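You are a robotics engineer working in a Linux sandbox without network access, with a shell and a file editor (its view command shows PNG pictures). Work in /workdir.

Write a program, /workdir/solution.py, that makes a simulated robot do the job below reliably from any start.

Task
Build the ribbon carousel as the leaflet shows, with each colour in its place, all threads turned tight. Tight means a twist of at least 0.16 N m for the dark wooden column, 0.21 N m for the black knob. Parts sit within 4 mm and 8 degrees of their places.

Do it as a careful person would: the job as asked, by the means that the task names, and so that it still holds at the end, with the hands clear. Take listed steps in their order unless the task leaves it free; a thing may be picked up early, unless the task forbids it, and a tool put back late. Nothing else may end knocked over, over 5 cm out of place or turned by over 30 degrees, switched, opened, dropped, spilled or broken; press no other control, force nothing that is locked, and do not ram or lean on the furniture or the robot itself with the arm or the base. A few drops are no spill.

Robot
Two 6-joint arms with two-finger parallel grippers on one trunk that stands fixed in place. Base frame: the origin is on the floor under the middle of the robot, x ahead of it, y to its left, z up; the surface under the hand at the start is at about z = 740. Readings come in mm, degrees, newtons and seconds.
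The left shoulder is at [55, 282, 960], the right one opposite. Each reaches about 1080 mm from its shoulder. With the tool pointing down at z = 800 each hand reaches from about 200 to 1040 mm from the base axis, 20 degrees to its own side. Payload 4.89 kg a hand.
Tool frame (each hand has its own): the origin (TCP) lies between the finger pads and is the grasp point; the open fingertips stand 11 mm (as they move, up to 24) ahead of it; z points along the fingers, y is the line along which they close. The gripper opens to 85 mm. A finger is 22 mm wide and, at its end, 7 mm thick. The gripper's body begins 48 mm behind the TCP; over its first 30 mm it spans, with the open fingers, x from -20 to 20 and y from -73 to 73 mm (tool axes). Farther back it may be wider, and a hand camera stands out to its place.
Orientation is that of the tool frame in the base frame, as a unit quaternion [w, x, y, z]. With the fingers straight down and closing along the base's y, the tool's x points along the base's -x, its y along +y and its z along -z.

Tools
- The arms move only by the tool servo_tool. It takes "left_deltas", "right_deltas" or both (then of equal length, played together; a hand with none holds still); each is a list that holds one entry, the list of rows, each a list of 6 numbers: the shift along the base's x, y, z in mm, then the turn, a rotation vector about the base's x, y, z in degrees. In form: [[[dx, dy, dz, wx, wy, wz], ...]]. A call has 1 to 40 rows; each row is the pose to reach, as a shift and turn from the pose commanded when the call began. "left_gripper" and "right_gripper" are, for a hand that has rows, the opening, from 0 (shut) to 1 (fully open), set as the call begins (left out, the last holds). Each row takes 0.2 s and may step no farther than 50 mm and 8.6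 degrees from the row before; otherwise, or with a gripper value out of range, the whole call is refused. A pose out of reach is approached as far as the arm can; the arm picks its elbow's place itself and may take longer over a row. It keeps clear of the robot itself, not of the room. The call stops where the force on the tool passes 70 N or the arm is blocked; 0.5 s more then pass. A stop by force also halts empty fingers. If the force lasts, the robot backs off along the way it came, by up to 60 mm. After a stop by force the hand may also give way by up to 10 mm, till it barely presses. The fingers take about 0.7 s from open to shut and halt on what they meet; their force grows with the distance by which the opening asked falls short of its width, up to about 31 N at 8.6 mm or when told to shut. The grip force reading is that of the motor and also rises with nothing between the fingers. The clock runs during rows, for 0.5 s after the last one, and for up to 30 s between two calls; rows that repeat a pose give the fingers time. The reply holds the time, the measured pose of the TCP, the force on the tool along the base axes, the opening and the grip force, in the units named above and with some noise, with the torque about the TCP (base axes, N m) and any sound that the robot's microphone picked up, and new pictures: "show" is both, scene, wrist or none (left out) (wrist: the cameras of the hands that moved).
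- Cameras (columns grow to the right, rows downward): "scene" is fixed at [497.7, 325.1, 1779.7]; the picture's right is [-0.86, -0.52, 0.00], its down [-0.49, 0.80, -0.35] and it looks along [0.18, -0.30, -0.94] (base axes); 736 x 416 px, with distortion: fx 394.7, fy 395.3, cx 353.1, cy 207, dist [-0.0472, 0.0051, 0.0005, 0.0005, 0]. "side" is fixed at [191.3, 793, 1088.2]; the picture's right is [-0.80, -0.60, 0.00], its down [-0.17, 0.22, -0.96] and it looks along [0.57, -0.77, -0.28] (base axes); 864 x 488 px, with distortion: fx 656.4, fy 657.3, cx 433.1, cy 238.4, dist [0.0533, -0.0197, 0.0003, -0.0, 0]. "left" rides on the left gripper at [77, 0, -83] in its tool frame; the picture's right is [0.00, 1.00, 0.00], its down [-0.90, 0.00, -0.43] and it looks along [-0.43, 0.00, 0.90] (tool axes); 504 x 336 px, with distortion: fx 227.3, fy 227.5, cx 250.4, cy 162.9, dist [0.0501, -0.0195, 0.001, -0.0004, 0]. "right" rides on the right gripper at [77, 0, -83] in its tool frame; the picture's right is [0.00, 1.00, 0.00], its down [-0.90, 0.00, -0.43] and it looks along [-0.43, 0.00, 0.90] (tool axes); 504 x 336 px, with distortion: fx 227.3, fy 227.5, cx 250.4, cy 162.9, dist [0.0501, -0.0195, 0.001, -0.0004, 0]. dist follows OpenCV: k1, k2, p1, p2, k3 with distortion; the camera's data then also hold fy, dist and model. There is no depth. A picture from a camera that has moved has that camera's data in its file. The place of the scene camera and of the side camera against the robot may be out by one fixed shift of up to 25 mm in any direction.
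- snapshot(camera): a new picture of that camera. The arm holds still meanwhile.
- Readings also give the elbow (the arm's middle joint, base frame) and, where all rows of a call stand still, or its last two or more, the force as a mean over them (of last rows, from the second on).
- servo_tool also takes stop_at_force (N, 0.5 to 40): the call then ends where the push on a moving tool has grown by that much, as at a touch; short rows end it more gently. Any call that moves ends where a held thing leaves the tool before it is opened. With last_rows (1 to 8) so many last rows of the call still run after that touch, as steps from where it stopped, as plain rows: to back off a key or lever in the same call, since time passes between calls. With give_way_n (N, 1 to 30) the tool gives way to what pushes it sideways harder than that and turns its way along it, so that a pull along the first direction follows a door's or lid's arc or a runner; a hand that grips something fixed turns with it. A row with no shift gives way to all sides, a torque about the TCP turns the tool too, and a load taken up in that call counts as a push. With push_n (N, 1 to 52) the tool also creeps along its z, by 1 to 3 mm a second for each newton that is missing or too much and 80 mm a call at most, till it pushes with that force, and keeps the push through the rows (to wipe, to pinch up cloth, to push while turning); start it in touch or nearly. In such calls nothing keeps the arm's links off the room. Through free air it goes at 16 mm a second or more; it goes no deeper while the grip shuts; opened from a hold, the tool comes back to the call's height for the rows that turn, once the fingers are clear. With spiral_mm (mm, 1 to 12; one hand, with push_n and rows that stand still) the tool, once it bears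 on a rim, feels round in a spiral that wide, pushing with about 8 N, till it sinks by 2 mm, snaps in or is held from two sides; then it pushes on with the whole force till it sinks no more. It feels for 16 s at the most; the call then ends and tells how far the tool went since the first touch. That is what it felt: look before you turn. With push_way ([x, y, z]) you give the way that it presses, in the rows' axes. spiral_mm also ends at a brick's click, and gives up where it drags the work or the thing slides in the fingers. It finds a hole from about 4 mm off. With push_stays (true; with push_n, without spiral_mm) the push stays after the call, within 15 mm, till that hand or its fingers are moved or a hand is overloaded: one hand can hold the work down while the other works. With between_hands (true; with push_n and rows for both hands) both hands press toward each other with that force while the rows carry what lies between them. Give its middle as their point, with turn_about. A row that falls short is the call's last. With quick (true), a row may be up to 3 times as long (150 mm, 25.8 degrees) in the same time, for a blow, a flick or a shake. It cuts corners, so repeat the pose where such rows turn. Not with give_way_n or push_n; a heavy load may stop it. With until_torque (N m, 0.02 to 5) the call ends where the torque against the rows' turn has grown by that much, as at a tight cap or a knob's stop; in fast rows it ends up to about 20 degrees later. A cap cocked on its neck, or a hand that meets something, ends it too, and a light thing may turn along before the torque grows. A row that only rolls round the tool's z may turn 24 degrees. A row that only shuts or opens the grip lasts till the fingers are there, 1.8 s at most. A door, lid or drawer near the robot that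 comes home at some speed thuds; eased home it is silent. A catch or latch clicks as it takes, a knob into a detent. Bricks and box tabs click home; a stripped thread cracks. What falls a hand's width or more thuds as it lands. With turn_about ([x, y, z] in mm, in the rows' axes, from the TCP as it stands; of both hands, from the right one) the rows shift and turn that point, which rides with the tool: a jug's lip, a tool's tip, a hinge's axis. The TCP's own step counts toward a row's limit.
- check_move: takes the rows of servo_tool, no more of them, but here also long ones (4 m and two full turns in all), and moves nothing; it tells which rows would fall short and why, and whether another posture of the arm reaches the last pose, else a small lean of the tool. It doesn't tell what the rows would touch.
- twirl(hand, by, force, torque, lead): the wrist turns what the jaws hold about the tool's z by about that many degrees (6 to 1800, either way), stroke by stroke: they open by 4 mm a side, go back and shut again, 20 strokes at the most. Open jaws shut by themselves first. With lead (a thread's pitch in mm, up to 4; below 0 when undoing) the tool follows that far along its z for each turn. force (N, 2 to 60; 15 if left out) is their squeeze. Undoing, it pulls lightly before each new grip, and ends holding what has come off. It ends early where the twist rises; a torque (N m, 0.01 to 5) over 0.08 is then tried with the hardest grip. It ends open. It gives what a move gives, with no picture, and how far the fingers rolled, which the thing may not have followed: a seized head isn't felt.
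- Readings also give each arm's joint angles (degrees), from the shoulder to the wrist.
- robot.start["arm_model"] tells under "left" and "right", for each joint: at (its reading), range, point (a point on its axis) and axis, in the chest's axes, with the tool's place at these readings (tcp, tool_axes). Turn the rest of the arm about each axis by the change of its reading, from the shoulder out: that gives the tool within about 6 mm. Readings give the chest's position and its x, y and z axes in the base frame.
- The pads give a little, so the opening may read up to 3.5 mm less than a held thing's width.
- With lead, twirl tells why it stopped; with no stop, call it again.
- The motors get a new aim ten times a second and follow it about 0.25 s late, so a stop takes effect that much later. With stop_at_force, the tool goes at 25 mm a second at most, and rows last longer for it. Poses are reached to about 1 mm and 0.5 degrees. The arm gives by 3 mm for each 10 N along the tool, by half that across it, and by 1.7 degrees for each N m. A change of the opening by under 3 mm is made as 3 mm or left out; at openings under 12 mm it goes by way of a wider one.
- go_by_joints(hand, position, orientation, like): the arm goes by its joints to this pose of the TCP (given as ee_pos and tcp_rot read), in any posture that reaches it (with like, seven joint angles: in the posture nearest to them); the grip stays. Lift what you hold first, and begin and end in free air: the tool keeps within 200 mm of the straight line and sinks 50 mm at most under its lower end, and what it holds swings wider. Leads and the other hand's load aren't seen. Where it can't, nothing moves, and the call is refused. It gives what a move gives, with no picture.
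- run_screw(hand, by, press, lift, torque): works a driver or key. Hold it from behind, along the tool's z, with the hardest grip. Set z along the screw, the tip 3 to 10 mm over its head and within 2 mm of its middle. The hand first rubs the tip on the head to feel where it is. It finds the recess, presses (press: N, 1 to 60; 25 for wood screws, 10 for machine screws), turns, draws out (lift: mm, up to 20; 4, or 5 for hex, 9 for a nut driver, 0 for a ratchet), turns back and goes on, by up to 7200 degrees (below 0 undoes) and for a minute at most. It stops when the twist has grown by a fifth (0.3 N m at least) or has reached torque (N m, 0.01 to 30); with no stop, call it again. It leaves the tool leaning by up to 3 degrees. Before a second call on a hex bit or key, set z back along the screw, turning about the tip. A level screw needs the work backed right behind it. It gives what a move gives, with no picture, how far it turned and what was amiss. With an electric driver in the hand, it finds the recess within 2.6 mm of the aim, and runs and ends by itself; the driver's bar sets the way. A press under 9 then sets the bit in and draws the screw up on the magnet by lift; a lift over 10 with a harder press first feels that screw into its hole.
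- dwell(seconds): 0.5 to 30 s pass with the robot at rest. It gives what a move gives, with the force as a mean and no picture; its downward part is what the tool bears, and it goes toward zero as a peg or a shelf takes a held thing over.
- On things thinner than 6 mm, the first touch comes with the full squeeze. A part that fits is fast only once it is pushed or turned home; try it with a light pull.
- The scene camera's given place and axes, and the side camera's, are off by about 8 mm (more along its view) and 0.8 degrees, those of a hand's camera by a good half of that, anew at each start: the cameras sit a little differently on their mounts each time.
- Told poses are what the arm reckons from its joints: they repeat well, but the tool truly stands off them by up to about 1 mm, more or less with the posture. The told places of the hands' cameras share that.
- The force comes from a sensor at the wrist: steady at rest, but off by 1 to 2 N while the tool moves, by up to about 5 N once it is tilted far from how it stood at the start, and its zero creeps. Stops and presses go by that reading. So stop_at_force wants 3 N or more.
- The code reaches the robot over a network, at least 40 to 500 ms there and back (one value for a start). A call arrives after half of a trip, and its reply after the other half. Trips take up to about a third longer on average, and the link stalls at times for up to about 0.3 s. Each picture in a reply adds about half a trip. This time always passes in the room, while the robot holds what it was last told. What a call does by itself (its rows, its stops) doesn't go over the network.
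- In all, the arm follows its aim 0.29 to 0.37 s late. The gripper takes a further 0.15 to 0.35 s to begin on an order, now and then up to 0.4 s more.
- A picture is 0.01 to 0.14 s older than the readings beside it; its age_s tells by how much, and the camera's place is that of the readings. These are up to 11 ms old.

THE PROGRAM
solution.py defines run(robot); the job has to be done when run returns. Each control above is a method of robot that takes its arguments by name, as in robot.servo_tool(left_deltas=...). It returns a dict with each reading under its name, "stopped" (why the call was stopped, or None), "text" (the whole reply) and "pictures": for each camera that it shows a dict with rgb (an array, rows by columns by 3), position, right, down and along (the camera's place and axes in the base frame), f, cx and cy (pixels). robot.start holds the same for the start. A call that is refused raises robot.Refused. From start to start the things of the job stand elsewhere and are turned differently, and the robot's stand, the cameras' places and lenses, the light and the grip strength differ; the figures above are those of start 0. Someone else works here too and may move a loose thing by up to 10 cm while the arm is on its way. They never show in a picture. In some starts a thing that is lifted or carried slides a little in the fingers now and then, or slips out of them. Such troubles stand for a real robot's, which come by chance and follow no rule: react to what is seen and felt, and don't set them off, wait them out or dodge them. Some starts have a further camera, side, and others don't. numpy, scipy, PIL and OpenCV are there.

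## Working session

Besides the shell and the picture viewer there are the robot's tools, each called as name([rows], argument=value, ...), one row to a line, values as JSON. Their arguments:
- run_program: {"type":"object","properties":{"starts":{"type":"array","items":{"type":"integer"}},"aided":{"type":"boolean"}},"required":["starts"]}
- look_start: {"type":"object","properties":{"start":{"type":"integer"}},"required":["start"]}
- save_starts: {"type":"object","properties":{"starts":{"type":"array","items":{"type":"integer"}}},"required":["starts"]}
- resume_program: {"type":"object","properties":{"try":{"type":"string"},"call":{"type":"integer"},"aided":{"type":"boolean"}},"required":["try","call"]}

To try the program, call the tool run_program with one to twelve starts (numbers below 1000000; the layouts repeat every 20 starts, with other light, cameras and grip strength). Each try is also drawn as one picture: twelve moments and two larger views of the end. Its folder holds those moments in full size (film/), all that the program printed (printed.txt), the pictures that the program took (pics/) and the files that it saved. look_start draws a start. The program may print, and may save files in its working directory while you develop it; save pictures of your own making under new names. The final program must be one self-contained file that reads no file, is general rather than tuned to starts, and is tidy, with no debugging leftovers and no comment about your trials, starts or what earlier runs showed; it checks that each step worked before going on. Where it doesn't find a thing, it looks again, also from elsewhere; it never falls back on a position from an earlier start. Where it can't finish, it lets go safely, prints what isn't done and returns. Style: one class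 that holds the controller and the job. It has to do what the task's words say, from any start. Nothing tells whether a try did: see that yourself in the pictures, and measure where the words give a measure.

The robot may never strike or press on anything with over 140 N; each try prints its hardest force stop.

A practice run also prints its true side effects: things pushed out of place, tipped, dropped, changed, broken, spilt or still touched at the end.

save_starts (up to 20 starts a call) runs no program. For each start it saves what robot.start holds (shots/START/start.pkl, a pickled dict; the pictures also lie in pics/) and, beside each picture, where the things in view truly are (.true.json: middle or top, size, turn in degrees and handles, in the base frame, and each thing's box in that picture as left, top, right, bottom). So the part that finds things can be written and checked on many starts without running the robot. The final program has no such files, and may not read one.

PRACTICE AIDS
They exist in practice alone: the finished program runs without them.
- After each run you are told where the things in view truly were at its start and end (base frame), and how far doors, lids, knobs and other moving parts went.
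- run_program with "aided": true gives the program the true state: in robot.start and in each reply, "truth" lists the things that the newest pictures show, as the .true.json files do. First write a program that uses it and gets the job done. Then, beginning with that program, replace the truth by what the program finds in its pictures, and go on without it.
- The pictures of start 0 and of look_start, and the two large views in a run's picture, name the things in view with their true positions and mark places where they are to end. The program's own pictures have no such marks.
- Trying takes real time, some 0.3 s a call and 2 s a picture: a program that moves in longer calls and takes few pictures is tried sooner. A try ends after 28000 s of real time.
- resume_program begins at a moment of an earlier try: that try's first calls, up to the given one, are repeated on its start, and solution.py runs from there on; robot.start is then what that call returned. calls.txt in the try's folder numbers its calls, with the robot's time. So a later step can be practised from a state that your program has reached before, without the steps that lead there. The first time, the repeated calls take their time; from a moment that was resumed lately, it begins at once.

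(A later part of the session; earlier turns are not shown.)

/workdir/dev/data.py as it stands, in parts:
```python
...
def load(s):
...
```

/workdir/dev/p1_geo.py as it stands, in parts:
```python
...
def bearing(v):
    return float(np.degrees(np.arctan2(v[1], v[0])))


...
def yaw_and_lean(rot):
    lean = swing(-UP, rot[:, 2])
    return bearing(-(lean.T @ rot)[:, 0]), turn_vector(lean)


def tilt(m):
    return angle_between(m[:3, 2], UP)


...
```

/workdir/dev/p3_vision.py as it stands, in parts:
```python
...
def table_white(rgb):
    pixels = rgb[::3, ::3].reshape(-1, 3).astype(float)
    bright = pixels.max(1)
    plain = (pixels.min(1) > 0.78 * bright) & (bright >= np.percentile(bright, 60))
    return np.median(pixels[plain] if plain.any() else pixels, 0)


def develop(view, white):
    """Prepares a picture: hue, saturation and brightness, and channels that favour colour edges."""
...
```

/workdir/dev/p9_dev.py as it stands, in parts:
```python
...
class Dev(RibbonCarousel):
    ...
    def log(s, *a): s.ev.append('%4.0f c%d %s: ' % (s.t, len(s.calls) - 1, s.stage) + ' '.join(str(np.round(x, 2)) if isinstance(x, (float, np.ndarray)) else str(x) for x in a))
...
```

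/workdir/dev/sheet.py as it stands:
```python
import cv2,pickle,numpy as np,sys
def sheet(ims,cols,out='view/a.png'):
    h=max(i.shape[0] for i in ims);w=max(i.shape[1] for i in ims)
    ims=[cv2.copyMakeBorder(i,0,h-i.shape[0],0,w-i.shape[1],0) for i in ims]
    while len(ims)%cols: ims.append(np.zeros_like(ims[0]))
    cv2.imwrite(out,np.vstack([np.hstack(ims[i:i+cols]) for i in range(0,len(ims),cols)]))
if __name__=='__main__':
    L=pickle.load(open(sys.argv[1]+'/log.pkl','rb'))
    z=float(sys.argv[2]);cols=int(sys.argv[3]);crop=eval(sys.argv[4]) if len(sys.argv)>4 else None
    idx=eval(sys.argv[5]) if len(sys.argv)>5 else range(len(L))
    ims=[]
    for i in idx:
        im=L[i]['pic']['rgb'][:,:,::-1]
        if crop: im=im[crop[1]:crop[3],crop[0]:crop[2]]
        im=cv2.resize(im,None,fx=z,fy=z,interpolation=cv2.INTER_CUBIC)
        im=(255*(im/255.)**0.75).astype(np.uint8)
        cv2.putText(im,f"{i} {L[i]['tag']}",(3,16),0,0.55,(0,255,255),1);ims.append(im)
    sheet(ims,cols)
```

```bash
cd /workdir && cat > dev/lg.py <<'EOF'
from eng import *
np.set_printoptions(precision=2, suppress=True, linewidth=200)
class Log:
    def __init__(s, run):
        d = pickle.load(open(f'/workdir/runs/{run}/log.pkl', 'rb')); s.views = d['views']; s.calls = d['calls']; s.fits = d['fits']; s.run = run
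    def view(s, no):
        e = s.views[no]; v = Record(**e['v']); develop(v, e['white'] if e['white'] is not None else table_white(v.rgb)); v.e = e; return v
    def truth(s, call, name):
        for c in range(call, -1, -1):
            for t in s.calls[c][2].get('truth', []):
                if t['name'] == name: return c, t
    def show(s, a, b, hand='right'):
        for i in range(a, min(b, len(s.calls))):
            st, names, r = s.calls[i]
            w, x, y, z = r[hand + '_tcp_rot']; yl = yaw_and_lean(Rotation.from_quat([x, y, z, w]).as_matrix())
            print(i, round(r['time_s']), '<'.join(n for n in names[1:5] if n not in ('drive',)), r[hand + '_ee_pos'], round(yl[0], 1), yl[1][:2].round(1), 'F', r[hand + '_force'], 'o', r[hand + '_opening'], (r.get('stopped') or '')[:50])
    def fitsof(s, a, b):
        for n, vs, st, p, sup, cnt in s.fits:
            if a <= s.views[vs[-1]]['call'] <= b: print(n, vs, 'c', s.views[vs[-1]]['call'], st[:3, 3], '->', p[:3, 3], 'yaw %.1f tilt %.1f' % (bearing(p[:3, 0]), tilt(p)), sup, cnt)
EOF
cd dev && python - <<'EOF'
from lg import *
L = Log('012_start52')
print(L.calls[140][2]['truth'][0] if L.calls[140][2].get('truth') else None)
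L.show(136, 156); L.show(216, 232)
L.fitsof(60, 232)
for i in range(60, 232):
    for t in L.calls[i][2].get('truth', []):
        if 'foot' in t['name'] or 'base' in t['name']: print(i, t)
EOF
```

```text
{'name': 'carousel foot', 'centre': [614.0, 48.0, 758.0], 'size': [172.0, 172.0, 36.0], 'yaw': -175.0, 'tilt': 0, 'foot_top_z': [740.0, 776.0]}
136 244 go<take<mount<mount [671.5, -301.9, 891.7] 0.0 [0.1 0.3] F [-0.3, -0.1, -1.0] o 10.0 
137 245 go<travel<look_down<look_at_foot [671.1, -302.1, 1017.4] 0.0 [0.1 0.3] F [-0.1, 0.0, -0.8] o 10.0 
138 248 go<travel<look_down<look_at_foot [641.2, 49.9, 1018.2] 4.8 [ 0.  -0.6] F [-0.1, -0.1, -0.6] o 10.0 
139 250 stay<look<look<look_down [641.2, 51.2, 1017.9] 4.8 [-0.1 -0.6] F [-0.3, -0.3, -0.6] o 10.0 
140 251 go<travel<insert<mount [618.5, -5.8, 1017.3] 4.7 [0.1 0.5] F [-0.7, 0.8, 0.3] o 10.0 
141 253 go<travel<insert<mount [619.8, -5.2, 899.9] 5.0 [0.1 0.5] F [-0.2, 0.1, 0.0] o 10.0 
142 254 stay<look<look<insert [619.6, -5.5, 899.9] 5.2 [0.1 0.6] F [-0.3, 0.0, 0.2] o 10.0 
143 255 go<reach<lower<lower [618.7, -4.8, 895.6] 4.8 [-0.4  0.2] F [0.0, -0.2, 0.2] o 10.0 
144 256 go<reach<lower<lower [618.7, -4.9, 895.7] 4.2 [-0.2  0.2] F [-0.2, -0.2, 0.2] o 10.0 
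145 257 go<reach<lower<lower [618.2, -5.4, 895.5] 4.7 [0.4 0.2] F [-0.1, 0.0, 0.1] o 10.0 
146 259 feel<feel<lower<lower [618.5, -5.6, 889.7] 4.8 [0.3 0.1] F [0.0, -0.4, 0.8] o 10.0 stopped in row 9 (right hand): the force on the to
147 260 go<lower<lower<insert [618.2, -5.7, 895.6] 4.8 [0.4 0.2] F [-0.7, -0.1, -0.6] o 10.0 
148 261 go<reach<lower<lower [620.2, -5.3, 895.6] 4.4 [0.1 0.6] F [-0.6, -0.2, -0.3] o 10.0 
149 263 feel<feel<lower<lower [619.4, -5.2, 889.6] 4.4 [-0.4  0.3] F [-0.7, -0.1, 0.7] o 10.0 stopped in row 10 (right hand): the force on the t
150 264 go<lower<lower<insert [620.6, -4.9, 895.4] 4.4 [-0.4  0.3] F [-0.3, -0.2, -0.7] o 10.0 
151 265 go<reach<lower<lower [619.1, -3.6, 896.3] 4.8 [0.1 0.6] F [-0.3, -0.6, -0.5] o 10.0 
152 266 go<reach<lower<lower [619.2, -4.6, 895.3] 4.2 [-0.4  0.3] F [-0.1, -0.2, -0.2] o 10.0 
153 267 go<reach<lower<lower [618.6, -3.3, 895.4] 4.8 [0.3 0.1] F [-0.2, 0.3, -0.4] o 10.0 
154 269 feel<feel<lower<lower [619.2, -4.6, 891.1] 4.8 [0.2 0.4] F [-0.4, -0.5, -0.2] o 10.0 stopped in row 7 (right hand): the force on the to
155 270 go<lower<lower<insert [619.3, -4.2, 895.6] 4.8 [0.4 0.2] F [-0.4, -0.4, -1.0] o 10.0 
216 339 feel<feel<lower<lower [621.4, -7.1, 891.6] 4.5 [0.4 0.5] F [-0.9, -0.2, 1.0] o 10.0 stopped in row 8 (right hand): the force on the to
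217 340 go<lower<lower<insert [621.5, -6.9, 895.8] 4.5 [0.4 0.5] F [-0.4, 0.0, -0.2] o 10.0 
218 342 go<travel<look_down<look_at_foot [621.2, -7.0, 1017.4] 4.5 [0.2 0.5] F [-0.4, 0.0, -0.6] o 10.0 
219 342 go<travel<look_down<look_at_foot [641.0, 51.0, 1017.6] 5.0 [-0.   0.1] F [-0.9, -0.2, -0.4] o 10.0 
220 343 go<travel<look_down<look_at_foot [641.1, 50.7, 1017.7] 4.5 [-0.   0.1] F [-0.9, -0.3, -0.1] o 10.0 
221 344 stay<look<look<look_down [641.1, 50.7, 1017.7] 4.5 [-0.   0.1] F [-0.7, -0.4, -0.2] o 10.0 
222 346 go<travel<insert<mount [618.3, -5.3, 1017.2] 5.0 [-0.1  0.2] F [-0.1, 0.2, -0.1] o 10.0 
223 347 go<travel<insert<mount [618.7, -4.7, 900.3] 4.5 [-0.1  0.3] F [-0.8, 0.2, 0.4] o 10.0 
224 348 stay<look<look<insert [618.7, -4.9, 900.1] 4.5 [-0.2  0.3] F [-0.6, 0.3, 0.5] o 10.0 
225 349 go<reach<lower<lower [618.8, -5.1, 896.0] 5.0 [0.2 0.7] F [-0.8, 0.1, 0.7] o 10.0 
226 350 go<reach<lower<lower [617.9, -5.7, 895.0] 4.5 [-0.2  0.3] F [-0.5, 0.1, 0.4] o 10.0 
227 351 go<reach<lower<lower [618.6, -4.8, 896.0] 4.5 [-0.2  0.3] F [-0.5, -0.2, -0.2] o 10.0 
228 355 feel<feel<lower<lower [618.4, -5.2, 875.6] 4.5 [0.1 0.1] F [-0.4, -0.1, 0.3] o 10.0 stopped in row 17 (right hand): the force on the t
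229 356 stay<back_out<mount<mount [618.4, -5.2, 875.6] 4.5 [0.1 0.1] F [-0.7, 0.1, 0.0] o 21.2 
230 358 go<back_out<mount<mount [618.1, -5.5, 915.4] 4.5 [0.1 0. ] F [-0.3, -0.2, -0.6] o 21.2 
231 359 go<travel<look_down<confirm [618.2, -5.4, 926.7] 4.5 [0.1 0. ] F [-0.1, -0.1, -0.7] o 21.2 
measure_load [25] c 62 [614.16  49.71 784.49] -> [614.03  49.91 784.38] yaw 5.3 tilt 0.4 0.85 146
fit_foot [25] c 62 [614.28  48.56 740.  ] -> [614.28  48.54 740.  ] yaw -84.8 tilt 0.0 0.98 214
fit_foot [26] c 71 [614.28  48.54 740.  ] -> [614.3   48.49 740.  ] yaw -84.8 tilt 0.0 0.98 244
confirm [26] c 71 [614.3   48.49 762.5 ] -> [614.16  48.4  765.64] yaw -84.8 tilt 0.1 0.87 75
fit_foot [27] c 122 [614.3   48.49 740.  ] -> [614.08  48.64 740.  ] yaw -85.2 tilt 0.0 0.98 240
confirm [27] c 122 [614.08  48.64 760.  ] -> [613.85  48.55 761.81] yaw -85.2 tilt 0.0 0.92 72
refine [28, 29] c 126 [ 671.36 -301.65  746.34] -> [ 671.61 -301.85  746.19] yaw -0.0 tilt 0.1 0.93 70
refine [28, 29] c 126 [ 671.54 -301.98  746.19] -> [ 671.51 -302.04  746.06] yaw 0.0 tilt 0.0 0.93 70
refine [28, 29, 30] c 129 [ 671.51 -302.04  746.06] -> [ 671.56 -302.09  746.3 ] yaw -0.0 tilt 0.1 0.96 116
refine [28, 29, 30] c 129 [ 671.51 -302.15  746.3 ] -> [ 671.5  -302.17  746.23] yaw 0.0 tilt 0.0 0.96 117
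take [31] c 134 [ 671.5  -302.17  746.23] -> [ 671.63 -302.1   746.23] yaw 0.0 tilt 0.0 0.93 75
fit_foot [32] c 139 [614.08  48.64 740.  ] -> [614.19  48.48 740.  ] yaw -85.1 tilt 0.0 0.98 219
measure_load [32] c 139 [642.53  51.03 902.24] -> [642.79  51.18 902.3 ] yaw 4.8 tilt 0.9 0.75 77
measure_load [32] c 139 [655.11  52.09 903.15] -> [654.02  52.1  904.8 ] yaw 4.8 tilt 7.3 0.74 62
measure_load [32] c 139 [629.93  49.97 902.86] -> [630.47  50.16 901.28] yaw 4.8 tilt 6.0 0.63 81
measure_load [32] c 139 [669.23  53.29 906.08] -> [668.63  53.11 902.49] yaw 4.9 tilt 15.5 0.47 53
measure_load [32] c 139 [615.75  48.78 905.46] -> [618.52  48.86 908.46] yaw 4.8 tilt 12.9 0.47 99
measure_load [32] c 139 [642.53  51.03 897.24] -> [642.87  51.17 894.25] yaw 4.8 tilt 1.0 0.76 70
measure_load [32] c 139 [655.11  52.09 898.15] -> [653.94  52.03 896.86] yaw 4.8 tilt 7.3 0.74 62
measure_load [32] c 139 [629.93  49.97 897.86] -> [630.37  50.15 893.02] yaw 4.8 tilt 6.0 0.61 81
measure_load [32] c 139 [669.23  53.29 901.08] -> [668.44  53.13 902.16] yaw 4.9 tilt 15.4 0.43 53
measure_load [32] c 139 [615.75  48.78 900.46] -> [617.15  48.96 901.98] yaw 4.8 tilt 13.6 0.52 95
measure_load [32] c 139 [642.53  51.03 892.24] -> [642.92  51.18 893.87] yaw 4.8 tilt 0.9 0.74 69
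measure_load [32] c 139 [655.11  52.09 893.15] -> [653.39  51.97 893.36] yaw 4.8 tilt 7.0 0.71 61
measure_load [32] c 139 [629.93  49.97 892.86] -> [630.48  50.17 892.75] yaw 4.8 tilt 6.0 0.62 81
measure_load [32] c 139 [669.23  53.29 896.08] -> [668.31  53.12 893.44] yaw 4.9 tilt 15.4 0.42 53
measure_load [32] c 139 [615.75  48.78 895.46] -> [616.03  48.78 893.79] yaw 4.8 tilt 14.1 0.55 91
measure_load [32] c 139 [642.53  51.03 886.24] -> [642.88  51.15 885.88] yaw 4.8 tilt 0.9 0.66 71
measure_load [32] c 139 [655.11  52.09 887.15] -> [653.86  51.99 886.23] yaw 4.8 tilt 7.3 0.65 62
measure_load [32] c 139 [629.93  49.97 886.86] -> [630.45  50.14 885.45] yaw 4.8 tilt 6.0 0.59 81
measure_load [32] c 139 [669.23  53.29 890.08] -> [668.56  53.12 888.16] yaw 4.9 tilt 15.5 0.46 49
measure_load [32] c 139 [615.75  48.78 889.46] -> [616.07  48.85 888.68] yaw 4.8 tilt 14.1 0.51 91
measure_load [33] c 142 [618.86  -5.15 784.3 ] -> [618.86  -5.23 784.33] yaw 5.2 tilt 0.3 0.68 77
measure_load [33] c 142 [631.44  -4.02 785.  ] -> [631.19  -3.93 786.6 ] yaw 5.1 tilt 6.6 0.56 61
measure_load [33] c 142 [606.29  -6.29 785.14] -> [606.58  -6.38 783.46] yaw 5.2 tilt 7.1 0.59 85
measure_load [33] c 142 [645.59  -2.75 787.67] -> [645.4   -2.71 784.04] yaw 5.1 tilt 14.8 0.28 52
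measure_load [33] c 142 [592.18  -7.57 787.98] -> [592.48  -7.61 784.9 ] yaw 5.2 tilt 15.1 0.41 101
measure_load [33] c 142 [618.86  -5.15 779.3 ] -> [620.85  -5.01 776.82] yaw 5.2 tilt 0.8 0.67 73
measure_load [33] c 142 [631.44  -4.02 780.  ] -> [630.95  -3.94 778.51] yaw 5.1 tilt 6.6 0.56 63
measure_load [33] c 142 [606.29  -6.29 780.14] -> [607.06  -6.37 780.45] yaw 5.2 tilt 6.9 0.55 80
measure_load [33] c 142 [645.59  -2.75 782.67] -> [645.41  -2.71 783.62] yaw 5.1 tilt 14.6 0.27 52
measure_load [33] c 142 [592.18  -7.57 782.98] -> [592.66  -7.66 784.56] yaw 5.2 tilt 15.1 0.46 93
measure_load [33] c 142 [618.86  -5.15 774.3 ] -> [621.13  -4.97 775.67] yaw 5.2 tilt 0.8 0.7 72
measure_load [33] c 142 [631.44  -4.02 775.  ] -> [630.86  -3.99 774.56] yaw 5.1 tilt 6.5 0.55 64
measure_load [33] c 142 [606.29  -6.29 775.14] -> [607.18  -6.33 774.63] yaw 5.2 tilt 6.9 0.55 80
measure_load [33] c 142 [645.59  -2.75 777.67] -> [645.45  -2.72 777.07] yaw 5.1 tilt 14.7 0.26 54
measure_load [33] c 142 [592.18  -7.57 777.98] -> [592.28  -7.63 775.97] yaw 5.2 tilt 15.2 0.43 92
measure_load [33] c 142 [618.86  -5.15 768.3 ] -> [619.62  -5.19 769.34] yaw 5.2 tilt 0.2 0.63 75
measure_load [33] c 142 [631.44  -4.02 769.  ] -> [630.56  -4.1  767.45] yaw 5.1 tilt 6.4 0.55 64
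measure_load [33] c 142 [606.29  -6.29 769.14] -> [606.83  -6.36 768.07] yaw 5.2 tilt 7.0 0.51 79
measure_load [33] c 142 [645.59  -2.75 771.67] -> [645.49  -2.76 771.45] yaw 5.1 tilt 14.7 0.3 50
measure_load [33] c 142 [592.18  -7.57 771.98] -> [592.3   -7.59 771.86] yaw 5.2 tilt 15.2 0.4 97
fit_foot [33] c 142 [614.19  48.48 740.  ] -> [614.    48.59 740.  ] yaw -85.4 tilt 0.0 0.96 200
fit_foot [34] c 221 [614.    48.59 740.  ] -> [614.12  48.58 740.  ] yaw -85.2 tilt 0.0 0.98 217
measure_load [34] c 221 [641.29  50.78 902.13] -> [641.64  50.89 902.08] yaw 4.5 tilt 0.3 0.73 77
measure_load [34] c 221 [653.87  51.76 902.93] -> [652.69  51.7  904.54] yaw 4.5 tilt 6.6 0.72 62
measure_load [34] c 221 [628.71  49.79 902.88] -> [629.26  49.9  901.22] yaw 4.5 tilt 6.5 0.62 83
measure_load [34] c 221 [668.01  52.86 905.72] -> [667.19  52.68 901.92] yaw 4.5 tilt 14.9 0.47 53
measure_load [34] c 221 [614.56  48.68 905.6 ] -> [615.06  48.57 902.49] yaw 4.5 tilt 14.5 0.49 101
measure_load [34] c 221 [641.29  50.78 897.13] -> [641.53  50.89 893.91] yaw 4.5 tilt 0.3 0.7 73
measure_load [34] c 221 [653.87  51.76 897.93] -> [652.24  51.64 896.4 ] yaw 4.5 tilt 6.5 0.71 67
measure_load [34] c 221 [628.71  49.79 897.88] -> [629.48  49.91 896.61] yaw 4.5 tilt 6.5 0.58 86
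measure_load [34] c 221 [668.01  52.86 900.72] -> [667.05  52.69 901.56] yaw 4.5 tilt 14.7 0.47 53
measure_load [34] c 221 [614.56  48.68 900.6 ] -> [615.31  48.59 902.14] yaw 4.5 tilt 14.5 0.53 100
measure_load [34] c 221 [641.29  50.78 892.13] -> [641.58  50.89 893.48] yaw 4.5 tilt 0.3 0.71 73
measure_load [34] c 221 [653.87  51.76 892.93] -> [652.28  51.64 896.11] yaw 4.5 tilt 6.4 0.72 67
measure_load [34] c 221 [628.71  49.79 892.88] -> [629.53  49.9  892.46] yaw 4.5 tilt 6.5 0.6 81
measure_load [34] c 221 [668.01  52.86 895.72] -> [666.86  52.65 892.74] yaw 4.5 tilt 14.7 0.43 54
measure_load [34] c 221 [614.56  48.68 895.6 ] -> [615.03  48.66 893.58] yaw 4.5 tilt 14.6 0.53 97
measure_load [34] c 221 [641.29  50.78 886.13] -> [641.64  50.93 885.75] yaw 4.5 tilt 0.3 0.62 75
measure_load [34] c 221 [653.87  51.76 886.93] -> [653.03  51.7  885.82] yaw 4.5 tilt 6.9 0.66 64
measure_load [34] c 221 [628.71  49.79 886.88] -> [629.4   49.93 886.67] yaw 4.5 tilt 6.5 0.57 81
measure_load [34] c 221 [668.01  52.86 889.72] -> [667.23  52.73 888.24] yaw 4.5 tilt 14.9 0.47 50
measure_load [34] c 221 [614.56  48.68 889.6 ] -> [615.28  48.67 893.07] yaw 4.5 tilt 14.6 0.55 96
measure_load [35] c 224 [618.8   -5.19 784.48] -> [618.59  -5.21 784.51] yaw 4.5 tilt 0.2 0.7 77
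measure_load [35] c 224 [631.38  -4.2  785.27] -> [631.11  -4.12 786.95] yaw 4.5 tilt 6.9 0.57 61
measure_load [35] c 224 [606.21  -6.17 785.24] -> [606.45  -6.23 783.61] yaw 4.4 tilt 6.8 0.58 86
measure_load [35] c 224 [645.53  -3.08 788.05] -> [645.37  -3.11 784.4 ] yaw 4.5 tilt 15.1 0.3 52
measure_load [35] c 224 [592.05  -7.27 787.98] -> [592.13  -7.38 784.97] yaw 4.4 tilt 14.8 0.42 100
measure_load [35] c 224 [618.8   -5.19 779.48] -> [620.6   -5.05 777.16] yaw 4.5 tilt 1.1 0.69 69
measure_load [35] c 224 [631.38  -4.2  780.27] -> [631.03  -4.15 778.78] yaw 4.5 tilt 7.0 0.55 61
measure_load [35] c 224 [606.21  -6.17 780.24] -> [606.97  -6.19 779.88] yaw 4.4 tilt 6.6 0.53 86
measure_load [35] c 224 [645.53  -3.08 783.05] -> [645.47  -3.1  784.03] yaw 4.5 tilt 15.1 0.3 51
measure_load [35] c 224 [592.05  -7.27 782.98] -> [592.28  -7.38 784.65] yaw 4.4 tilt 14.8 0.43 100
measure_load [35] c 224 [618.8   -5.19 774.48] -> [621.02  -4.96 775.87] yaw 4.5 tilt 1.1 0.72 67
measure_load [35] c 224 [631.38  -4.2  775.27] -> [630.95  -4.16 774.46] yaw 4.5 tilt 6.9 0.54 58
measure_load [35] c 224 [606.21  -6.17 775.24] -> [607.02  -6.22 774.74] yaw 4.4 tilt 6.5 0.57 85
measure_load [35] c 224 [645.53  -3.08 778.05] -> [645.36  -3.1  776.82] yaw 4.5 tilt 15.1 0.24 53
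measure_load [35] c 224 [592.05  -7.27 777.98] -> [592.32  -7.28 775.92] yaw 4.4 tilt 14.8 0.42 95
measure_load [35] c 224 [618.8   -5.19 768.48] -> [619.24  -5.21 769.6 ] yaw 4.5 tilt 0.3 0.67 70
measure_load [35] c 224 [631.38  -4.2  769.27] -> [630.79  -4.18 768.57] yaw 4.5 tilt 6.9 0.53 60
measure_load [35] c 224 [606.21  -6.17 769.24] -> [606.65  -6.31 769.41] yaw 4.4 tilt 6.7 0.5 84
measure_load [35] c 224 [645.53  -3.08 772.05] -> [645.17  -3.13 771.26] yaw 4.5 tilt 15.0 0.3 49
measure_load [35] c 224 [592.05  -7.27 771.98] -> [592.25  -7.33 771.37] yaw 4.4 tilt 14.8 0.4 96
fit_foot [35] c 224 [614.12  48.58 740.  ] -> [613.81  48.7  740.  ] yaw -85.4 tilt 0.0 0.96 197
60 {'name': 'carousel foot', 'centre': [615.0, 48.0, 758.0], 'size': [172.0, 172.0, 36.0], 'yaw': -175.0, 'tilt': 0, 'foot_top_z': [740.0, 776.0]}
61 {'name': 'carousel foot', 'centre': [615.0, 48.0, 758.0], 'size': [172.0, 172.0, 36.0], 'yaw': -175.0, 'tilt': 0, 'foot_top_z': [740.0, 776.0]}
62 {'name': 'carousel foot', 'centre': [615.0, 48.0, 758.0], 'size': [172.0, 172.0, 36.0], 'yaw': -175.0, 'tilt': 0, 'foot_top_z': [740.0, 776.0]}
63 {'name': 'carousel foot', 'centre': [615.0, 48.0, 758.0], 'size': [172.0, 172.0, 36.0], 'yaw': -175.0, 'tilt': 0, 'foot_top_z': [740.0, 776.0]}
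64 {'name': 'carousel foot', 'centre': [615.0, 48.0, 758.0], 'size': [172.0, 172.0, 36.0], 'yaw': -175.0, 'tilt': 0, 'foot_top_z': [740.0, 776.0]}
65 {'name': 'carousel foot', 'centre': [615.0, 48.0, 758.0], 'size': [172.0, 172.0, 36.0], 'yaw': -175.0, 'tilt': 0, 'foot_top_z': [740.0, 776.0]}
66 {'name': 'carousel foot', 'centre': [615.0, 48.0, 758.0], 'size': [172.0, 172.0, 36.0], 'yaw': -175.0, 'tilt': 0, 'foot_top_z': [740.0, 776.0]}
67 {'name': 'carousel foot', 'centre': [615.0, 48.0, 758.0], 'size': [172.0, 172.0, 36.0], 'yaw': -175.0, 'tilt': 0, 'foot_top_z': [740.0, 776.0]}
68 {'name': 'carousel foot', 'centre': [615.0, 48.0, 758.0], 'size': [172.0, 172.0, 36.0], 'yaw': -175.0, 'tilt': 0, 'foot_top_z': [740.0, 776.0]}
69 {'name': 'carousel foot', 'centre': [615.0, 48.0, 758.0], 'size': [172.0, 172.0, 36.0], 'yaw': -175.0, 'tilt': 0, 'foot_top_z': [740.0, 776.0]}
70 {'name': 'carousel foot', 'centre': [615.0, 48.0, 758.0], 'size': [172.0, 172.0, 36.0], 'yaw': -175.0, 'tilt': 0, 'foot_top_z': [740.0, 776.0]}
71 {'name': 'carousel foot', 'centre': [615.0, 48.0, 758.0], 'size': [172.0, 172.0, 36.0], 'yaw': -175.0, 'tilt': 0, 'foot_top_z': [740.0, 776.0]}
72 {'name': 'carousel foot', 'centre': [615.0, 48.0, 758.0], 'size': [172.0, 172.0, 36.0], 'yaw': -175.0, 'tilt': 0, 'foot_top_z': [740.0, 776.0]}
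< truncated lines 146-204 >
..., 'size': [172.0, 172.0, 36.0], 'yaw': -175.0, 'tilt': 0, 'foot_top_z': [740.0, 776.0]}
132 {'name': 'carousel foot', 'centre': [614.0, 48.0, 758.0], 'size': [172.0, 172.0, 36.0], 'yaw': -175.0, 'tilt': 0, 'foot_top_z': [740.0, 776.0]}
133 {'name': 'carousel foot', 'centre': [614.0, 48.0, 758.0], 'size': [172.0, 172.0, 36.0], 'yaw': -175.0, 'tilt': 0, 'foot_top_z': [740.0, 776.0]}
134 {'name': 'carousel foot', 'centre': [614.0, 48.0, 758.0], 'size': [172.0, 172.0, 36.0], 'yaw': -175.0, 'tilt': 0, 'foot_top_z': [740.0, 776.0]}
135 {'name': 'carousel foot', 'centre': [614.0, 48.0, 758.0], 'size': [172.0, 172.0, 36.0], 'yaw': -175.0, 'tilt': 0, 'foot_top_z': [740.0, 776.0]}
136 {'name': 'carousel foot', 'centre': [614.0, 48.0, 758.0], 'size': [172.0, 172.0, 36.0], 'yaw': -175.0, 'tilt': 0, 'foot_top_z': [740.0, 776.0]}
137 {'name': 'carousel foot', 'centre': [614.0, 48.0, 758.0], 'size': [172.0, 172.0, 36.0], 'yaw': -175.0, 'tilt': 0, 'foot_top_z': [740.0, 776.0]}
138 {'name': 'carousel foot', 'centre': [614.0, 48.0, 758.0], 'size': [172.0, 172.0, 36.0], 'yaw': -175.0, 'tilt': 0, 'foot_top_z': [740.0, 776.0]}
139 {'name': 'carousel foot', 'centre': [614.0, 48.0, 758.0], 'size': [172.0, 172.0, 36.0], 'yaw': -175.0, 'tilt': 0, 'foot_top_z': [740.0, 776.0]}
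140 {'name': 'carousel foot', 'centre': [614.0, 48.0, 758.0], 'size': [172.0, 172.0, 36.0], 'yaw': -175.0, 'tilt': 0, 'foot_top_z': [740.0, 776.0]}
141 {'name': 'carousel foot', 'centre': [614.0, 48.0, 758.0], 'size': [172.0, 172.0, 36.0], 'yaw': -175.0, 'tilt': 0, 'foot_top_z': [740.0, 776.0]}
142 {'name': 'carousel foot', 'centre': [614.0, 48.0, 758.0], 'size': [172.0, 172.0, 36.0], 'yaw': -175.0, 'tilt': 0, 'foot_top_z': [740.0, 776.0]}
143 {'name': 'carousel foot', 'centre': [614.0, 48.0, 758.0], 'size': [172.0, 172.0, 36.0], 'yaw': -175.0, 'tilt': 0, 'foot_top_z': [740.0, 776.0]}
144 {'name': 'carousel foot', 'centre': [614.0, 48.0, 758.0], 'size': [172.0, 172.0, 36.0], 'yaw': -175.0, 'tilt': 0, 'foot_top_z': [740.0, 776.0]}
145 {'name': 'carousel foot', 'centre': [614.0, 48.0, 758.0], 'size': [172.0, 172.0, 36.0], 'yaw': -175.0, 'tilt': 0, 'foot_top_z': [740.0, 776.0]}
146 {'name': 'carousel foot', 'centre': [614.0, 48.0, 758.0], 'size': [172.0, 172.0, 36.0], 'yaw': -175.0, 'tilt': 0, 'foot_top_z': [740.0, 776.0]}
147 {'name': 'carousel foot', 'centre': [614.0, 48.0, 758.0], 'size': [172.0, 172.0, 36.0], 'yaw': -175.0, 'tilt': 0, 'foot_top_z': [740.0, 776.0]}
148 {'name': 'carousel foot', 'centre': [614.0, 48.0, 758.0], 'size': [172.0, 172.0, 36.0], 'yaw': -175.0, 'tilt': 0, 'foot_top_z': [740.0, 776.0]}
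149 {'name': 'carousel foot', 'centre': [614.0, 48.0, 758.0], 'size': [172.0, 172.0, 36.0], 'yaw': -175.0, 'tilt': 0, 'foot_top_z': [740.0, 776.0]}
150 {'name': 'carousel foot', 'centre': [614.0, 48.0, 758.0], 'size': [172.0, 172.0, 36.0], 'yaw': -175.0, 'tilt': 0, 'foot_top_z': [740.0, 776.0]}
151 {'name': 'carousel foot', 'centre': [614.0, 48.0, 758.0], 'size': [172.0, 172.0, 36.0], 'yaw': -175.0, 'tilt': 0, 'foot_top_z': [740.0, 776.0]}
152 {'name': 'carousel foot', 'centre': [614.0, 48.0, 758.0], 'size': [172.0, 172.0, 36.0], 'yaw': -175.0, 'tilt': 0, 'foot_top_z': [740.0, 776.0]}
153 {'name': 'carousel foot', 'centre': [614.0, 48.0, 758.0], 'size': [172.0, 172.0, 36.0], 'yaw': -175.0, 'tilt': 0, 'foot_top_z': [740.0, 776.0]}
154 {'name': 'carousel foot', 'centre': [614.0, 48.0, 758.0], 'size': [172.0, 172.0, 36.0], 'yaw': -175.0, 'tilt': 0, 'foot_top_z': [740.0, 776.0]}
155 {'name': 'carousel foot', 'centre': [614.0, 48.0, 758.0], 'size': [172.0, 172.0, 36.0], 'yaw': -175.0, 'tilt': 0, 'foot_top_z': [740.0, 776.0]}
156 {'name': 'carousel foot', 'centre': [614.0, 48.0, 758.0], 'size': [172.0, 172.0, 36.0], 'yaw': -175.0, 'tilt': 0, 'foot_top_z': [740.0, 776.0]}
157 {'name': 'carousel foot', 'centre': [614.0, 48.0, 758.0], 'size': [172.0, 172.0, 36.0], 'yaw': -175.0, 'tilt': 0, 'foot_top_z': [740.0, 776.0]}
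158 {'name': 'carousel foot', 'centre': [614.0, 48.0, 758.0], 'size': [172.0, 172.0, 36.0], 'yaw': -175.0, 'tilt': 0, 'foot_top_z': [740.0, 776.0]}
159 {'name': 'carousel foot', 'centre': [614.0, 48.0, 758.0], 'size': [172.0, 172.0, 36.0], 'yaw': -175.0, 'tilt': 0, 'foot_top_z': [740.0, 776.0]}
160 {'name': 'carousel foot', 'centre': [614.0, 48.0, 758.0], 'size': [172.0, 172.0, 36.0], 'yaw': -175.0, 'tilt': 0, 'foot_top_z': [740.0, 776.0]}
161 {'name': 'carousel foot', 'centre': [614.0, 48.0, 758.0], 'size': [172.0, 172.0, 36.0], 'yaw': -175.0, 'tilt': 0, 'foot_top_z': [740.0, 776.0]}
162 {'name': 'carousel foot', 'centre': [614.0, 48.0, 758.0], 'size': [172.0, 172.0, 36.0], 'yaw': -175.0, 'tilt': 0, 'foot_top_z': [740.0, 776.0]}
163 {'name': 'carousel foot', 'centre': [614.0, 48.0, 758.0], 'size': [172.0, 172.0, 36.0], 'yaw': -175.0, 'tilt': 0, 'foot_top_z': [740.0, 776.0]}
164 {'name': 'carousel foot', 'centre': [614.0, 48.0, 758.0], 'size': [172.0, 172.0, 36.0], 'yaw': -175.0, 'tilt': 0, 'foot_top_z': [740.0, 776.0]}
165 {'name': 'carousel foot', 'centre': [614.0, 48.0, 758.0], 'size': [172.0, 172.0, 36.0], 'yaw': -175.0, 'tilt': 0, 'foot_top_z': [740.0, 776.0]}
166 {'name': 'carousel foot', 'centre': [614.0, 48.0, 758.0], 'size': [172.0, 172.0, 36.0], 'yaw': -175.0, 'tilt': 0, 'foot_top_z': [740.0, 776.0]}
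167 {'name': 'carousel foot', 'centre': [614.0, 48.0, 758.0], 'size': [172.0, 172.0, 36.0], 'yaw': -175.0, 'tilt': 0, 'foot_top_z': [740.0, 776.0]}
168 {'name': 'carousel foot', 'centre': [614.0, 48.0, 758.0], 'size': [172.0, 172.0, 36.0], 'yaw': -175.0, 'tilt': 0, 'foot_top_z': [740.0, 776.0]}
169 {'name': 'carousel foot', 'centre': [614.0, 48.0, 758.0], 'size': [172.0, 172.0, 36.0], 'yaw': -175.0, 'tilt': 0, 'foot_top_z': [740.0, 776.0]}
170 {'name': 'carousel foot', 'centre': [614.0, 48.0, 758.0], 'size': [172.0, 172.0, 36.0], 'yaw': -175.0, 'tilt': 0, 'foot_top_z': [740.0, 776.0]}
171 {'name': 'carousel foot', 'centre': [614.0, 48.0, 758.0], 'size': [172.0, 172.0, 36.0], 'yaw': -175.0, 'tilt': 0, 'foot_top_z': [740.0, 776.0]}
172 {'name': 'carousel foot', 'centre': [614.0, 48.0, 758.0], 'size': [172.0, 172.0, 36.0], 'yaw': -175.0, 'tilt': 0, 'foot_top_z': [740.0, 776.0]}
173 {'name': 'carousel foot', 'centre': [614.0, 48.0, 758.0], 'size': [172.0, 172.0, 36.0], 'yaw': -175.0, 'tilt': 0, 'foot_top_z': [740.0, 776.0]}
174 {'name': 'carousel foot', 'centre': [614.0, 48.0, 758.0], 'size': [172.0, 172.0, 36.0], 'yaw': -175.0, 'tilt': 0, 'foot_top_z': [740.0, 776.0]}
175 {'name': 'carousel foot', 'centre': [614.0, 48.0, 758.0], 'size': [172.0, 172.0, 36.0], 'yaw': -175.0, 'tilt': 0, 'foot_top_z': [740.0, 776.0]}
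176 {'name': 'carousel foot', 'centre': [614.0, 48.0, 758.0], 'size': [172.0, 172.0, 36.0], 'yaw': -175.0, 'tilt': 0, 'foot_top_z': [740.0, 776.0]}
177 {'name': 'carousel foot', 'centre': [614.0, 48.0, 758.0], 'size': [172.0, 172.0, 36.0], 'yaw': -175.0, 'tilt': 0, 'foot_top_z': [740.0, 776.0]}
178 {'name': 'carousel foot', 'centre': [614.0, 48.0, 758.0], 'size': [172.0, 172.0, 36.0], 'yaw': -175.0, 'tilt': 0, 'foot_top_z': [740.0, 776.0]}
179 {'name': 'carousel foot', 'centre': [614.0, 48.0, 758.0], 'size': [172.0, 172.0, 36.0], 'yaw': -175.0, 'tilt': 0, 'foot_top_z': [740.0, 776.0]}
180 {'name': 'carousel foot', 'centre': [614.0, 48.0, 758.0], 'size': [172.0, 172.0, 36.0], 'yaw': -175.0, 'tilt': 0, 'foot_top_z': [740.0, 776.0]}
181 {'name': 'carousel foot', 'centre': [614.0, 48.0, 758.0], 'size': [172.0, 172.0, 36.0], 'yaw': -175.0, 'tilt': 0, 'foot_top_z': [740.0, 776.0]}
182 {'name': 'carousel foot', 'centre': [614.0, 48.0, 758.0], 'size': [172.0, 172.0, 36.0], 'yaw': -175.0, 'tilt': 0, 'foot_top_z': [740.0, 776.0]}
183 {'name': 'carousel foot', 'centre': [614.0, 48.0, 758.0], 'size': [172.0, 172.0, 36.0], 'yaw': -175.0, 'tilt': 0, 'foot_top_z': [740.0, 776.0]}
184 {'name': 'carousel foot', 'centre': [614.0, 48.0, 758.0], 'size': [172.0, 172.0, 36.0], 'yaw': -175.0, 'tilt': 0, 'foot_top_z': [740.0, 776.0]}
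185 {'name': 'carousel foot', 'centre': [614.0, 48.0, 758.0], 'size': [172.0, 172.0, 36.0], 'yaw': -175.0, 'tilt': 0, 'foot_top_z': [740.0, 776.0]}
186 {'name': 'carousel foot', 'centre': [614.0, 48.0, 758.0], 'size': [172.0, 172.0, 36.0], 'yaw': -175.0, 'tilt': 0, 'foot_top_z': [740.0, 776.0]}
187 {'name': 'carousel foot', 'centre': [614.0, 48.0, 758.0], 'size': [172.0, 172.0, 36.0], 'yaw': -175.0, 'tilt': 0, 'foot_top_z': [740.0, 776.0]}
188 {'name': 'carousel foot', 'centre': [614.0, 48.0, 758.0], 'size': [172.0, 172.0, 36.0], 'yaw': -175.0, 'tilt': 0, 'foot_top_z': [740.0, 776.0]}
189 {'name': 'carousel foot', 'centre': [614.0, 48.0, 758.0], 'size': [172.0, 172.0, 36.0], 'yaw': -175.0, 'tilt': 0, 'foot_top_z': [740.0, 776.0]}
190 {'name': 'carousel foot', 'centre': [614.0, 48.0, 758.0], 'size': [172.0, 172.0, 36.0], 'yaw': -175.0, 'tilt': 0, 'foot_top_z': [740.0, 776.0]}
191 {'name': 'carousel foot', 'centre': [614.0, 48.0, 758.0], 'size': [172.0, 172.0, 36.0], 'yaw': -175.0, 'tilt': 0, 'foot_top_z': [740.0, 776.0]}
192 {'name': 'carousel foot', 'centre': [614.0, 48.0, 758.0], 'size': [172.0, 172.0, 36.0], 'yaw': -175.0, 'tilt': 0, 'foot_top_z': [740.0, 776.0]}
193 {'name': 'carousel foot', 'centre': [614.0, 48.0, 758.0], 'size': [172.0, 172.0, 36.0], 'yaw': -175.0, 'tilt': 0, 'foot_top_z': [740.0, 776.0]}
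194 {'name': 'carousel foot', 'centre': [614.0, 48.0, 758.0], 'size': [172.0, 172.0, 36.0], 'yaw': -175.0, 'tilt': 0, 'foot_top_z': [740.0, 776.0]}
195 {'name': 'carousel foot', 'centre': [614.0, 48.0, 758.0], 'size': [172.0, 172.0, 36.0], 'yaw': -175.0, 'tilt': 0, 'foot_top_z': [740.0, 776.0]}
196 {'name': 'carousel foot', 'centre': [614.0, 48.0, 758.0], 'size': [172.0, 172.0, 36.0], 'yaw': -175.0, 'tilt': 0, 'foot_top_z': [740.0, 776.0]}
197 {'name': 'carousel foot', 'centre': [614.0, 48.0, 758.0], 'size': [172.0, 172.0, 36.0], 'yaw': -175.0, 'tilt': 0, 'foot_top_z': [740.0, 776.0]}
198 {'name': 'carousel foot', 'centre': [614.0, 48.0, 758.0], 'size': [172.0, 172.0, 36.0], 'yaw': -175.0, 'tilt': 0, 'foot_top_z': [740.0, 776.0]}
199 {'name': 'carousel foot', 'centre': [614.0, 48.0, 758.0], 'size': [172.0, 172.0, 36.0], 'yaw': -175.0, 'tilt': 0, 'foot_top_z': [740.0, 776.0]}
200 {'name': 'carousel foot', 'centre': [614.0, 48.0, 758.0], 'size': [172.0, 172.0, 36.0], 'yaw': -175.0, 'tilt': 0, 'foot_top_z': [740.0, 776.0]}
201 {'name': 'carousel foot', 'centre': [614.0, 48.0, 758.0], 'size': [172.0, 172.0, 36.0], 'yaw': -175.0, 'tilt': 0, 'foot_top_z': [740.0, 776.0]}
202 {'name': 'carousel foot', 'centre': [614.0, 48.0, 758.0], 'size': [172.0, 172.0, 36.0], 'yaw': -175.0, 'tilt': 0, 'foot_top_z': [740.0, 776.0]}
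203 {'name': 'carousel foot', 'centre': [614.0, 48.0, 758.0], 'size': [172.0, 172.0, 36.0], 'yaw': -175.0, 'tilt': 0, 'foot_top_z': [740.0, 776.0]}
204 {'name': 'carousel foot', 'centre': [614.0, 48.0, 758.0], 'size': [172.0, 172.0, 36.0], 'yaw': -175.0, 'tilt': 0, 'foot_top_z': [740.0, 776.0]}
205 {'name': 'carousel foot', 'centre': [614.0, 48.0, 758.0], 'size': [172.0, 172.0, 36.0], 'yaw': -175.0, 'tilt': 0, 'foot_top_z': [740.0, 776.0]}
206 {'name': 'carousel foot', 'centre': [614.0, 48.0, 758.0], 'size': [172.0, 172.0, 36.0], 'yaw': -175.0, 'tilt': 0, 'foot_top_z': [740.0, 776.0]}
207 {'name': 'carousel foot', 'centre': [614.0, 48.0, 758.0], 'size': [172.0, 172.0, 36.0], 'yaw': -175.0, 'tilt': 0, 'foot_top_z': [740.0, 776.0]}
208 {'name': 'carousel foot', 'centre': [614.0, 48.0, 758.0], 'size': [172.0, 172.0, 36.0], 'yaw': -175.0, 'tilt': 0, 'foot_top_z': [740.0, 776.0]}
209 {'name': 'carousel foot', 'centre': [614.0, 48.0, 758.0], 'size': [172.0, 172.0, 36.0], 'yaw': -175.0, 'tilt': 0, 'foot_top_z': [740.0, 776.0]}
210 {'name': 'carousel foot', 'centre': [614.0, 48.0, 758.0], 'size': [172.0, 172.0, 36.0], 'yaw': -175.0, 'tilt': 0, 'foot_top_z': [740.0, 776.0]}
211 {'name': 'carousel foot', 'centre': [614.0, 48.0, 758.0], 'size': [172.0, 172.0, 36.0], 'yaw': -175.0, 'tilt': 0, 'foot_top_z': [740.0, 776.0]}
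212 {'name': 'carousel foot', 'centre': [614.0, 48.0, 758.0], 'size': [172.0, 172.0, 36.0], 'yaw': -175.0, 'tilt': 0, 'foot_top_z': [740.0, 776.0]}
213 {'name': 'carousel foot', 'centre': [614.0, 48.0, 758.0], 'size': [172.0, 172.0, 36.0], 'yaw': -175.0, 'tilt': 0, 'foot_top_z': [740.0, 776.0]}
214 {'name': 'carousel foot', 'centre': [614.0, 48.0, 758.0], 'size': [172.0, 172.0, 36.0], 'yaw': -175.0, 'tilt': 0, 'foot_top_z': [740.0, 776.0]}
215 {'name': 'carousel foot', 'centre': [614.0, 48.0, 758.0], 'size': [172.0, 172.0, 36.0], 'yaw': -175.0, 'tilt': 0, 'foot_top_z': [740.0, 776.0]}
216 {'name': 'carousel foot', 'centre': [614.0, 48.0, 758.0], 'size': [172.0, 172.0, 36.0], 'yaw': -175.0, 'tilt': 0, 'foot_top_z': [740.0, 776.0]}
217 {'name': 'carousel foot', 'centre': [614.0, 48.0, 758.0], 'size': [172.0, 172.0, 36.0], 'yaw': -175.0, 'tilt': 0, 'foot_top_z': [740.0, 776.0]}
218 {'name': 'carousel foot', 'centre': [614.0, 48.0, 758.0], 'size': [172.0, 172.0, 36.0], 'yaw': -175.0, 'tilt': 0, 'foot_top_z': [740.0, 776.0]}
219 {'name': 'carousel foot', 'centre': [614.0, 48.0, 758.0], 'size': [172.0, 172.0, 36.0], 'yaw': -175.0, 'tilt': 0, 'foot_top_z': [740.0, 776.0]}
220 {'name': 'carousel foot', 'centre': [614.0, 48.0, 758.0], 'size': [172.0, 172.0, 36.0], 'yaw': -175.0, 'tilt': 0, 'foot_top_z': [740.0, 776.0]}
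221 {'name': 'carousel foot', 'centre': [614.0, 48.0, 758.0], 'size': [172.0, 172.0, 36.0], 'yaw': -175.0, 'tilt': 0, 'foot_top_z': [740.0, 776.0]}
222 {'name': 'carousel foot', 'centre': [614.0, 48.0, 758.0], 'size': [172.0, 172.0, 36.0], 'yaw': -175.0, 'tilt': 0, 'foot_top_z': [740.0, 776.0]}
223 {'name': 'carousel foot', 'centre': [614.0, 48.0, 758.0], 'size': [172.0, 172.0, 36.0], 'yaw': -175.0, 'tilt': 0, 'foot_top_z': [740.0, 776.0]}
224 {'name': 'carousel foot', 'centre': [614.0, 48.0, 758.0], 'size': [172.0, 172.0, 36.0], 'yaw': -175.0, 'tilt': 0, 'foot_top_z': [740.0, 776.0]}
225 {'name': 'carousel foot', 'centre': [614.0, 48.0, 758.0], 'size': [172.0, 172.0, 36.0], 'yaw': -175.0, 'tilt': 0, 'foot_top_z': [740.0, 776.0]}
226 {'name': 'carousel foot', 'centre': [614.0, 48.0, 758.0], 'size': [172.0, 172.0, 36.0], 'yaw': -175.0, 'tilt': 0, 'foot_top_z': [740.0, 776.0]}
227 {'name': 'carousel foot', 'centre': [614.0, 48.0, 758.0], 'size': [172.0, 172.0, 36.0], 'yaw': -175.0, 'tilt': 0, 'foot_top_z': [740.0, 776.0]}
228 {'name': 'carousel foot', 'centre': [614.0, 48.0, 758.0], 'size': [172.0, 172.0, 36.0], 'yaw': -175.0, 'tilt': 0, 'foot_top_z': [740.0, 776.0]}
229 {'name': 'carousel foot', 'centre': [614.0, 48.0, 758.0], 'size': [172.0, 172.0, 36.0], 'yaw': -175.0, 'tilt': 0, 'foot_top_z': [740.0, 776.0]}
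230 {'name': 'carousel foot', 'centre': [614.0, 48.0, 758.0], 'size': [172.0, 172.0, 36.0], 'yaw': -175.0, 'tilt': 0, 'foot_top_z': [740.0, 776.0]}
231 {'name': 'carousel foot', 'centre': [614.0, 48.0, 758.0], 'size': [172.0, 172.0, 36.0], 'yaw': -175.0, 'tilt': 0, 'foot_top_z': [740.0, 776.0]}
```

```bash
cd /workdir && grep -n "def \|push_n\|spiral\|give_way\|stop_at_force" dev/a1.py | cut -c1-220
```

```text
3:def upright(yaw): return turn((0, 0, yaw)) @ DOWN
6:    def __init__(s, robot):
10:    def read(s, r):
40:    def drive(s, h, rows, grip=None, **kw):
44:    def go(s, h, goal, grip=None, step=45, hold=0, **kw):
51:    def exact(s, h, goal, **kw):
56:    def travel(s, h, goal, z=1000, **kw):
61:    def snap(s, h, tag):
64:    def refresh(s):
66:    def at(s, n): return np.array(s.T[n]['centre'], float)
67:    def pick(s, h, n, above_bottom, opening, width, yaw=None, z=1000):
70:            def grip():
92:            s.exact(h, v2); r = s.go(h, g, step=10, stop_at_force=5)
105:    def dropped(s, h, n):
109:    def place(s, h, n, target, yaw, z_touch, z_end, width, z=1000, release=None):
120:        r = s.go(h, pose([*p[:2], z_end - 3], R), step=8, stop_at_force=4)
123:            r = s.drive(h, [np.zeros(6)] * 3, push_n=5, spiral_mm=4)
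125:            if z2 > z_end + 4: s.go(h, shifted(h.tool, UP * (z_end - 2 - z2)), step=8, stop_at_force=4)
126:            print('  spiral', n, 'touch', round(z1 - z_touch, 1), 'then', round(z2 - z_end, 1), round(h.tool[2, 3] - z_end, 1), (h.tool[:2, 3] - p[:2]).round(1))
131:    def leave(s, h, n, opening):
134:    def screw(s, h, n, opening, want):
136:        def roll(to, rise=0, rate=24, **kw):
154:    def socket(s, b): return s.at('foot') + 54 * heading(s.T['foot']['yaw'] + 90 + b)
155:    def job(s):
172:            def tip():
191:def run(robot):
```

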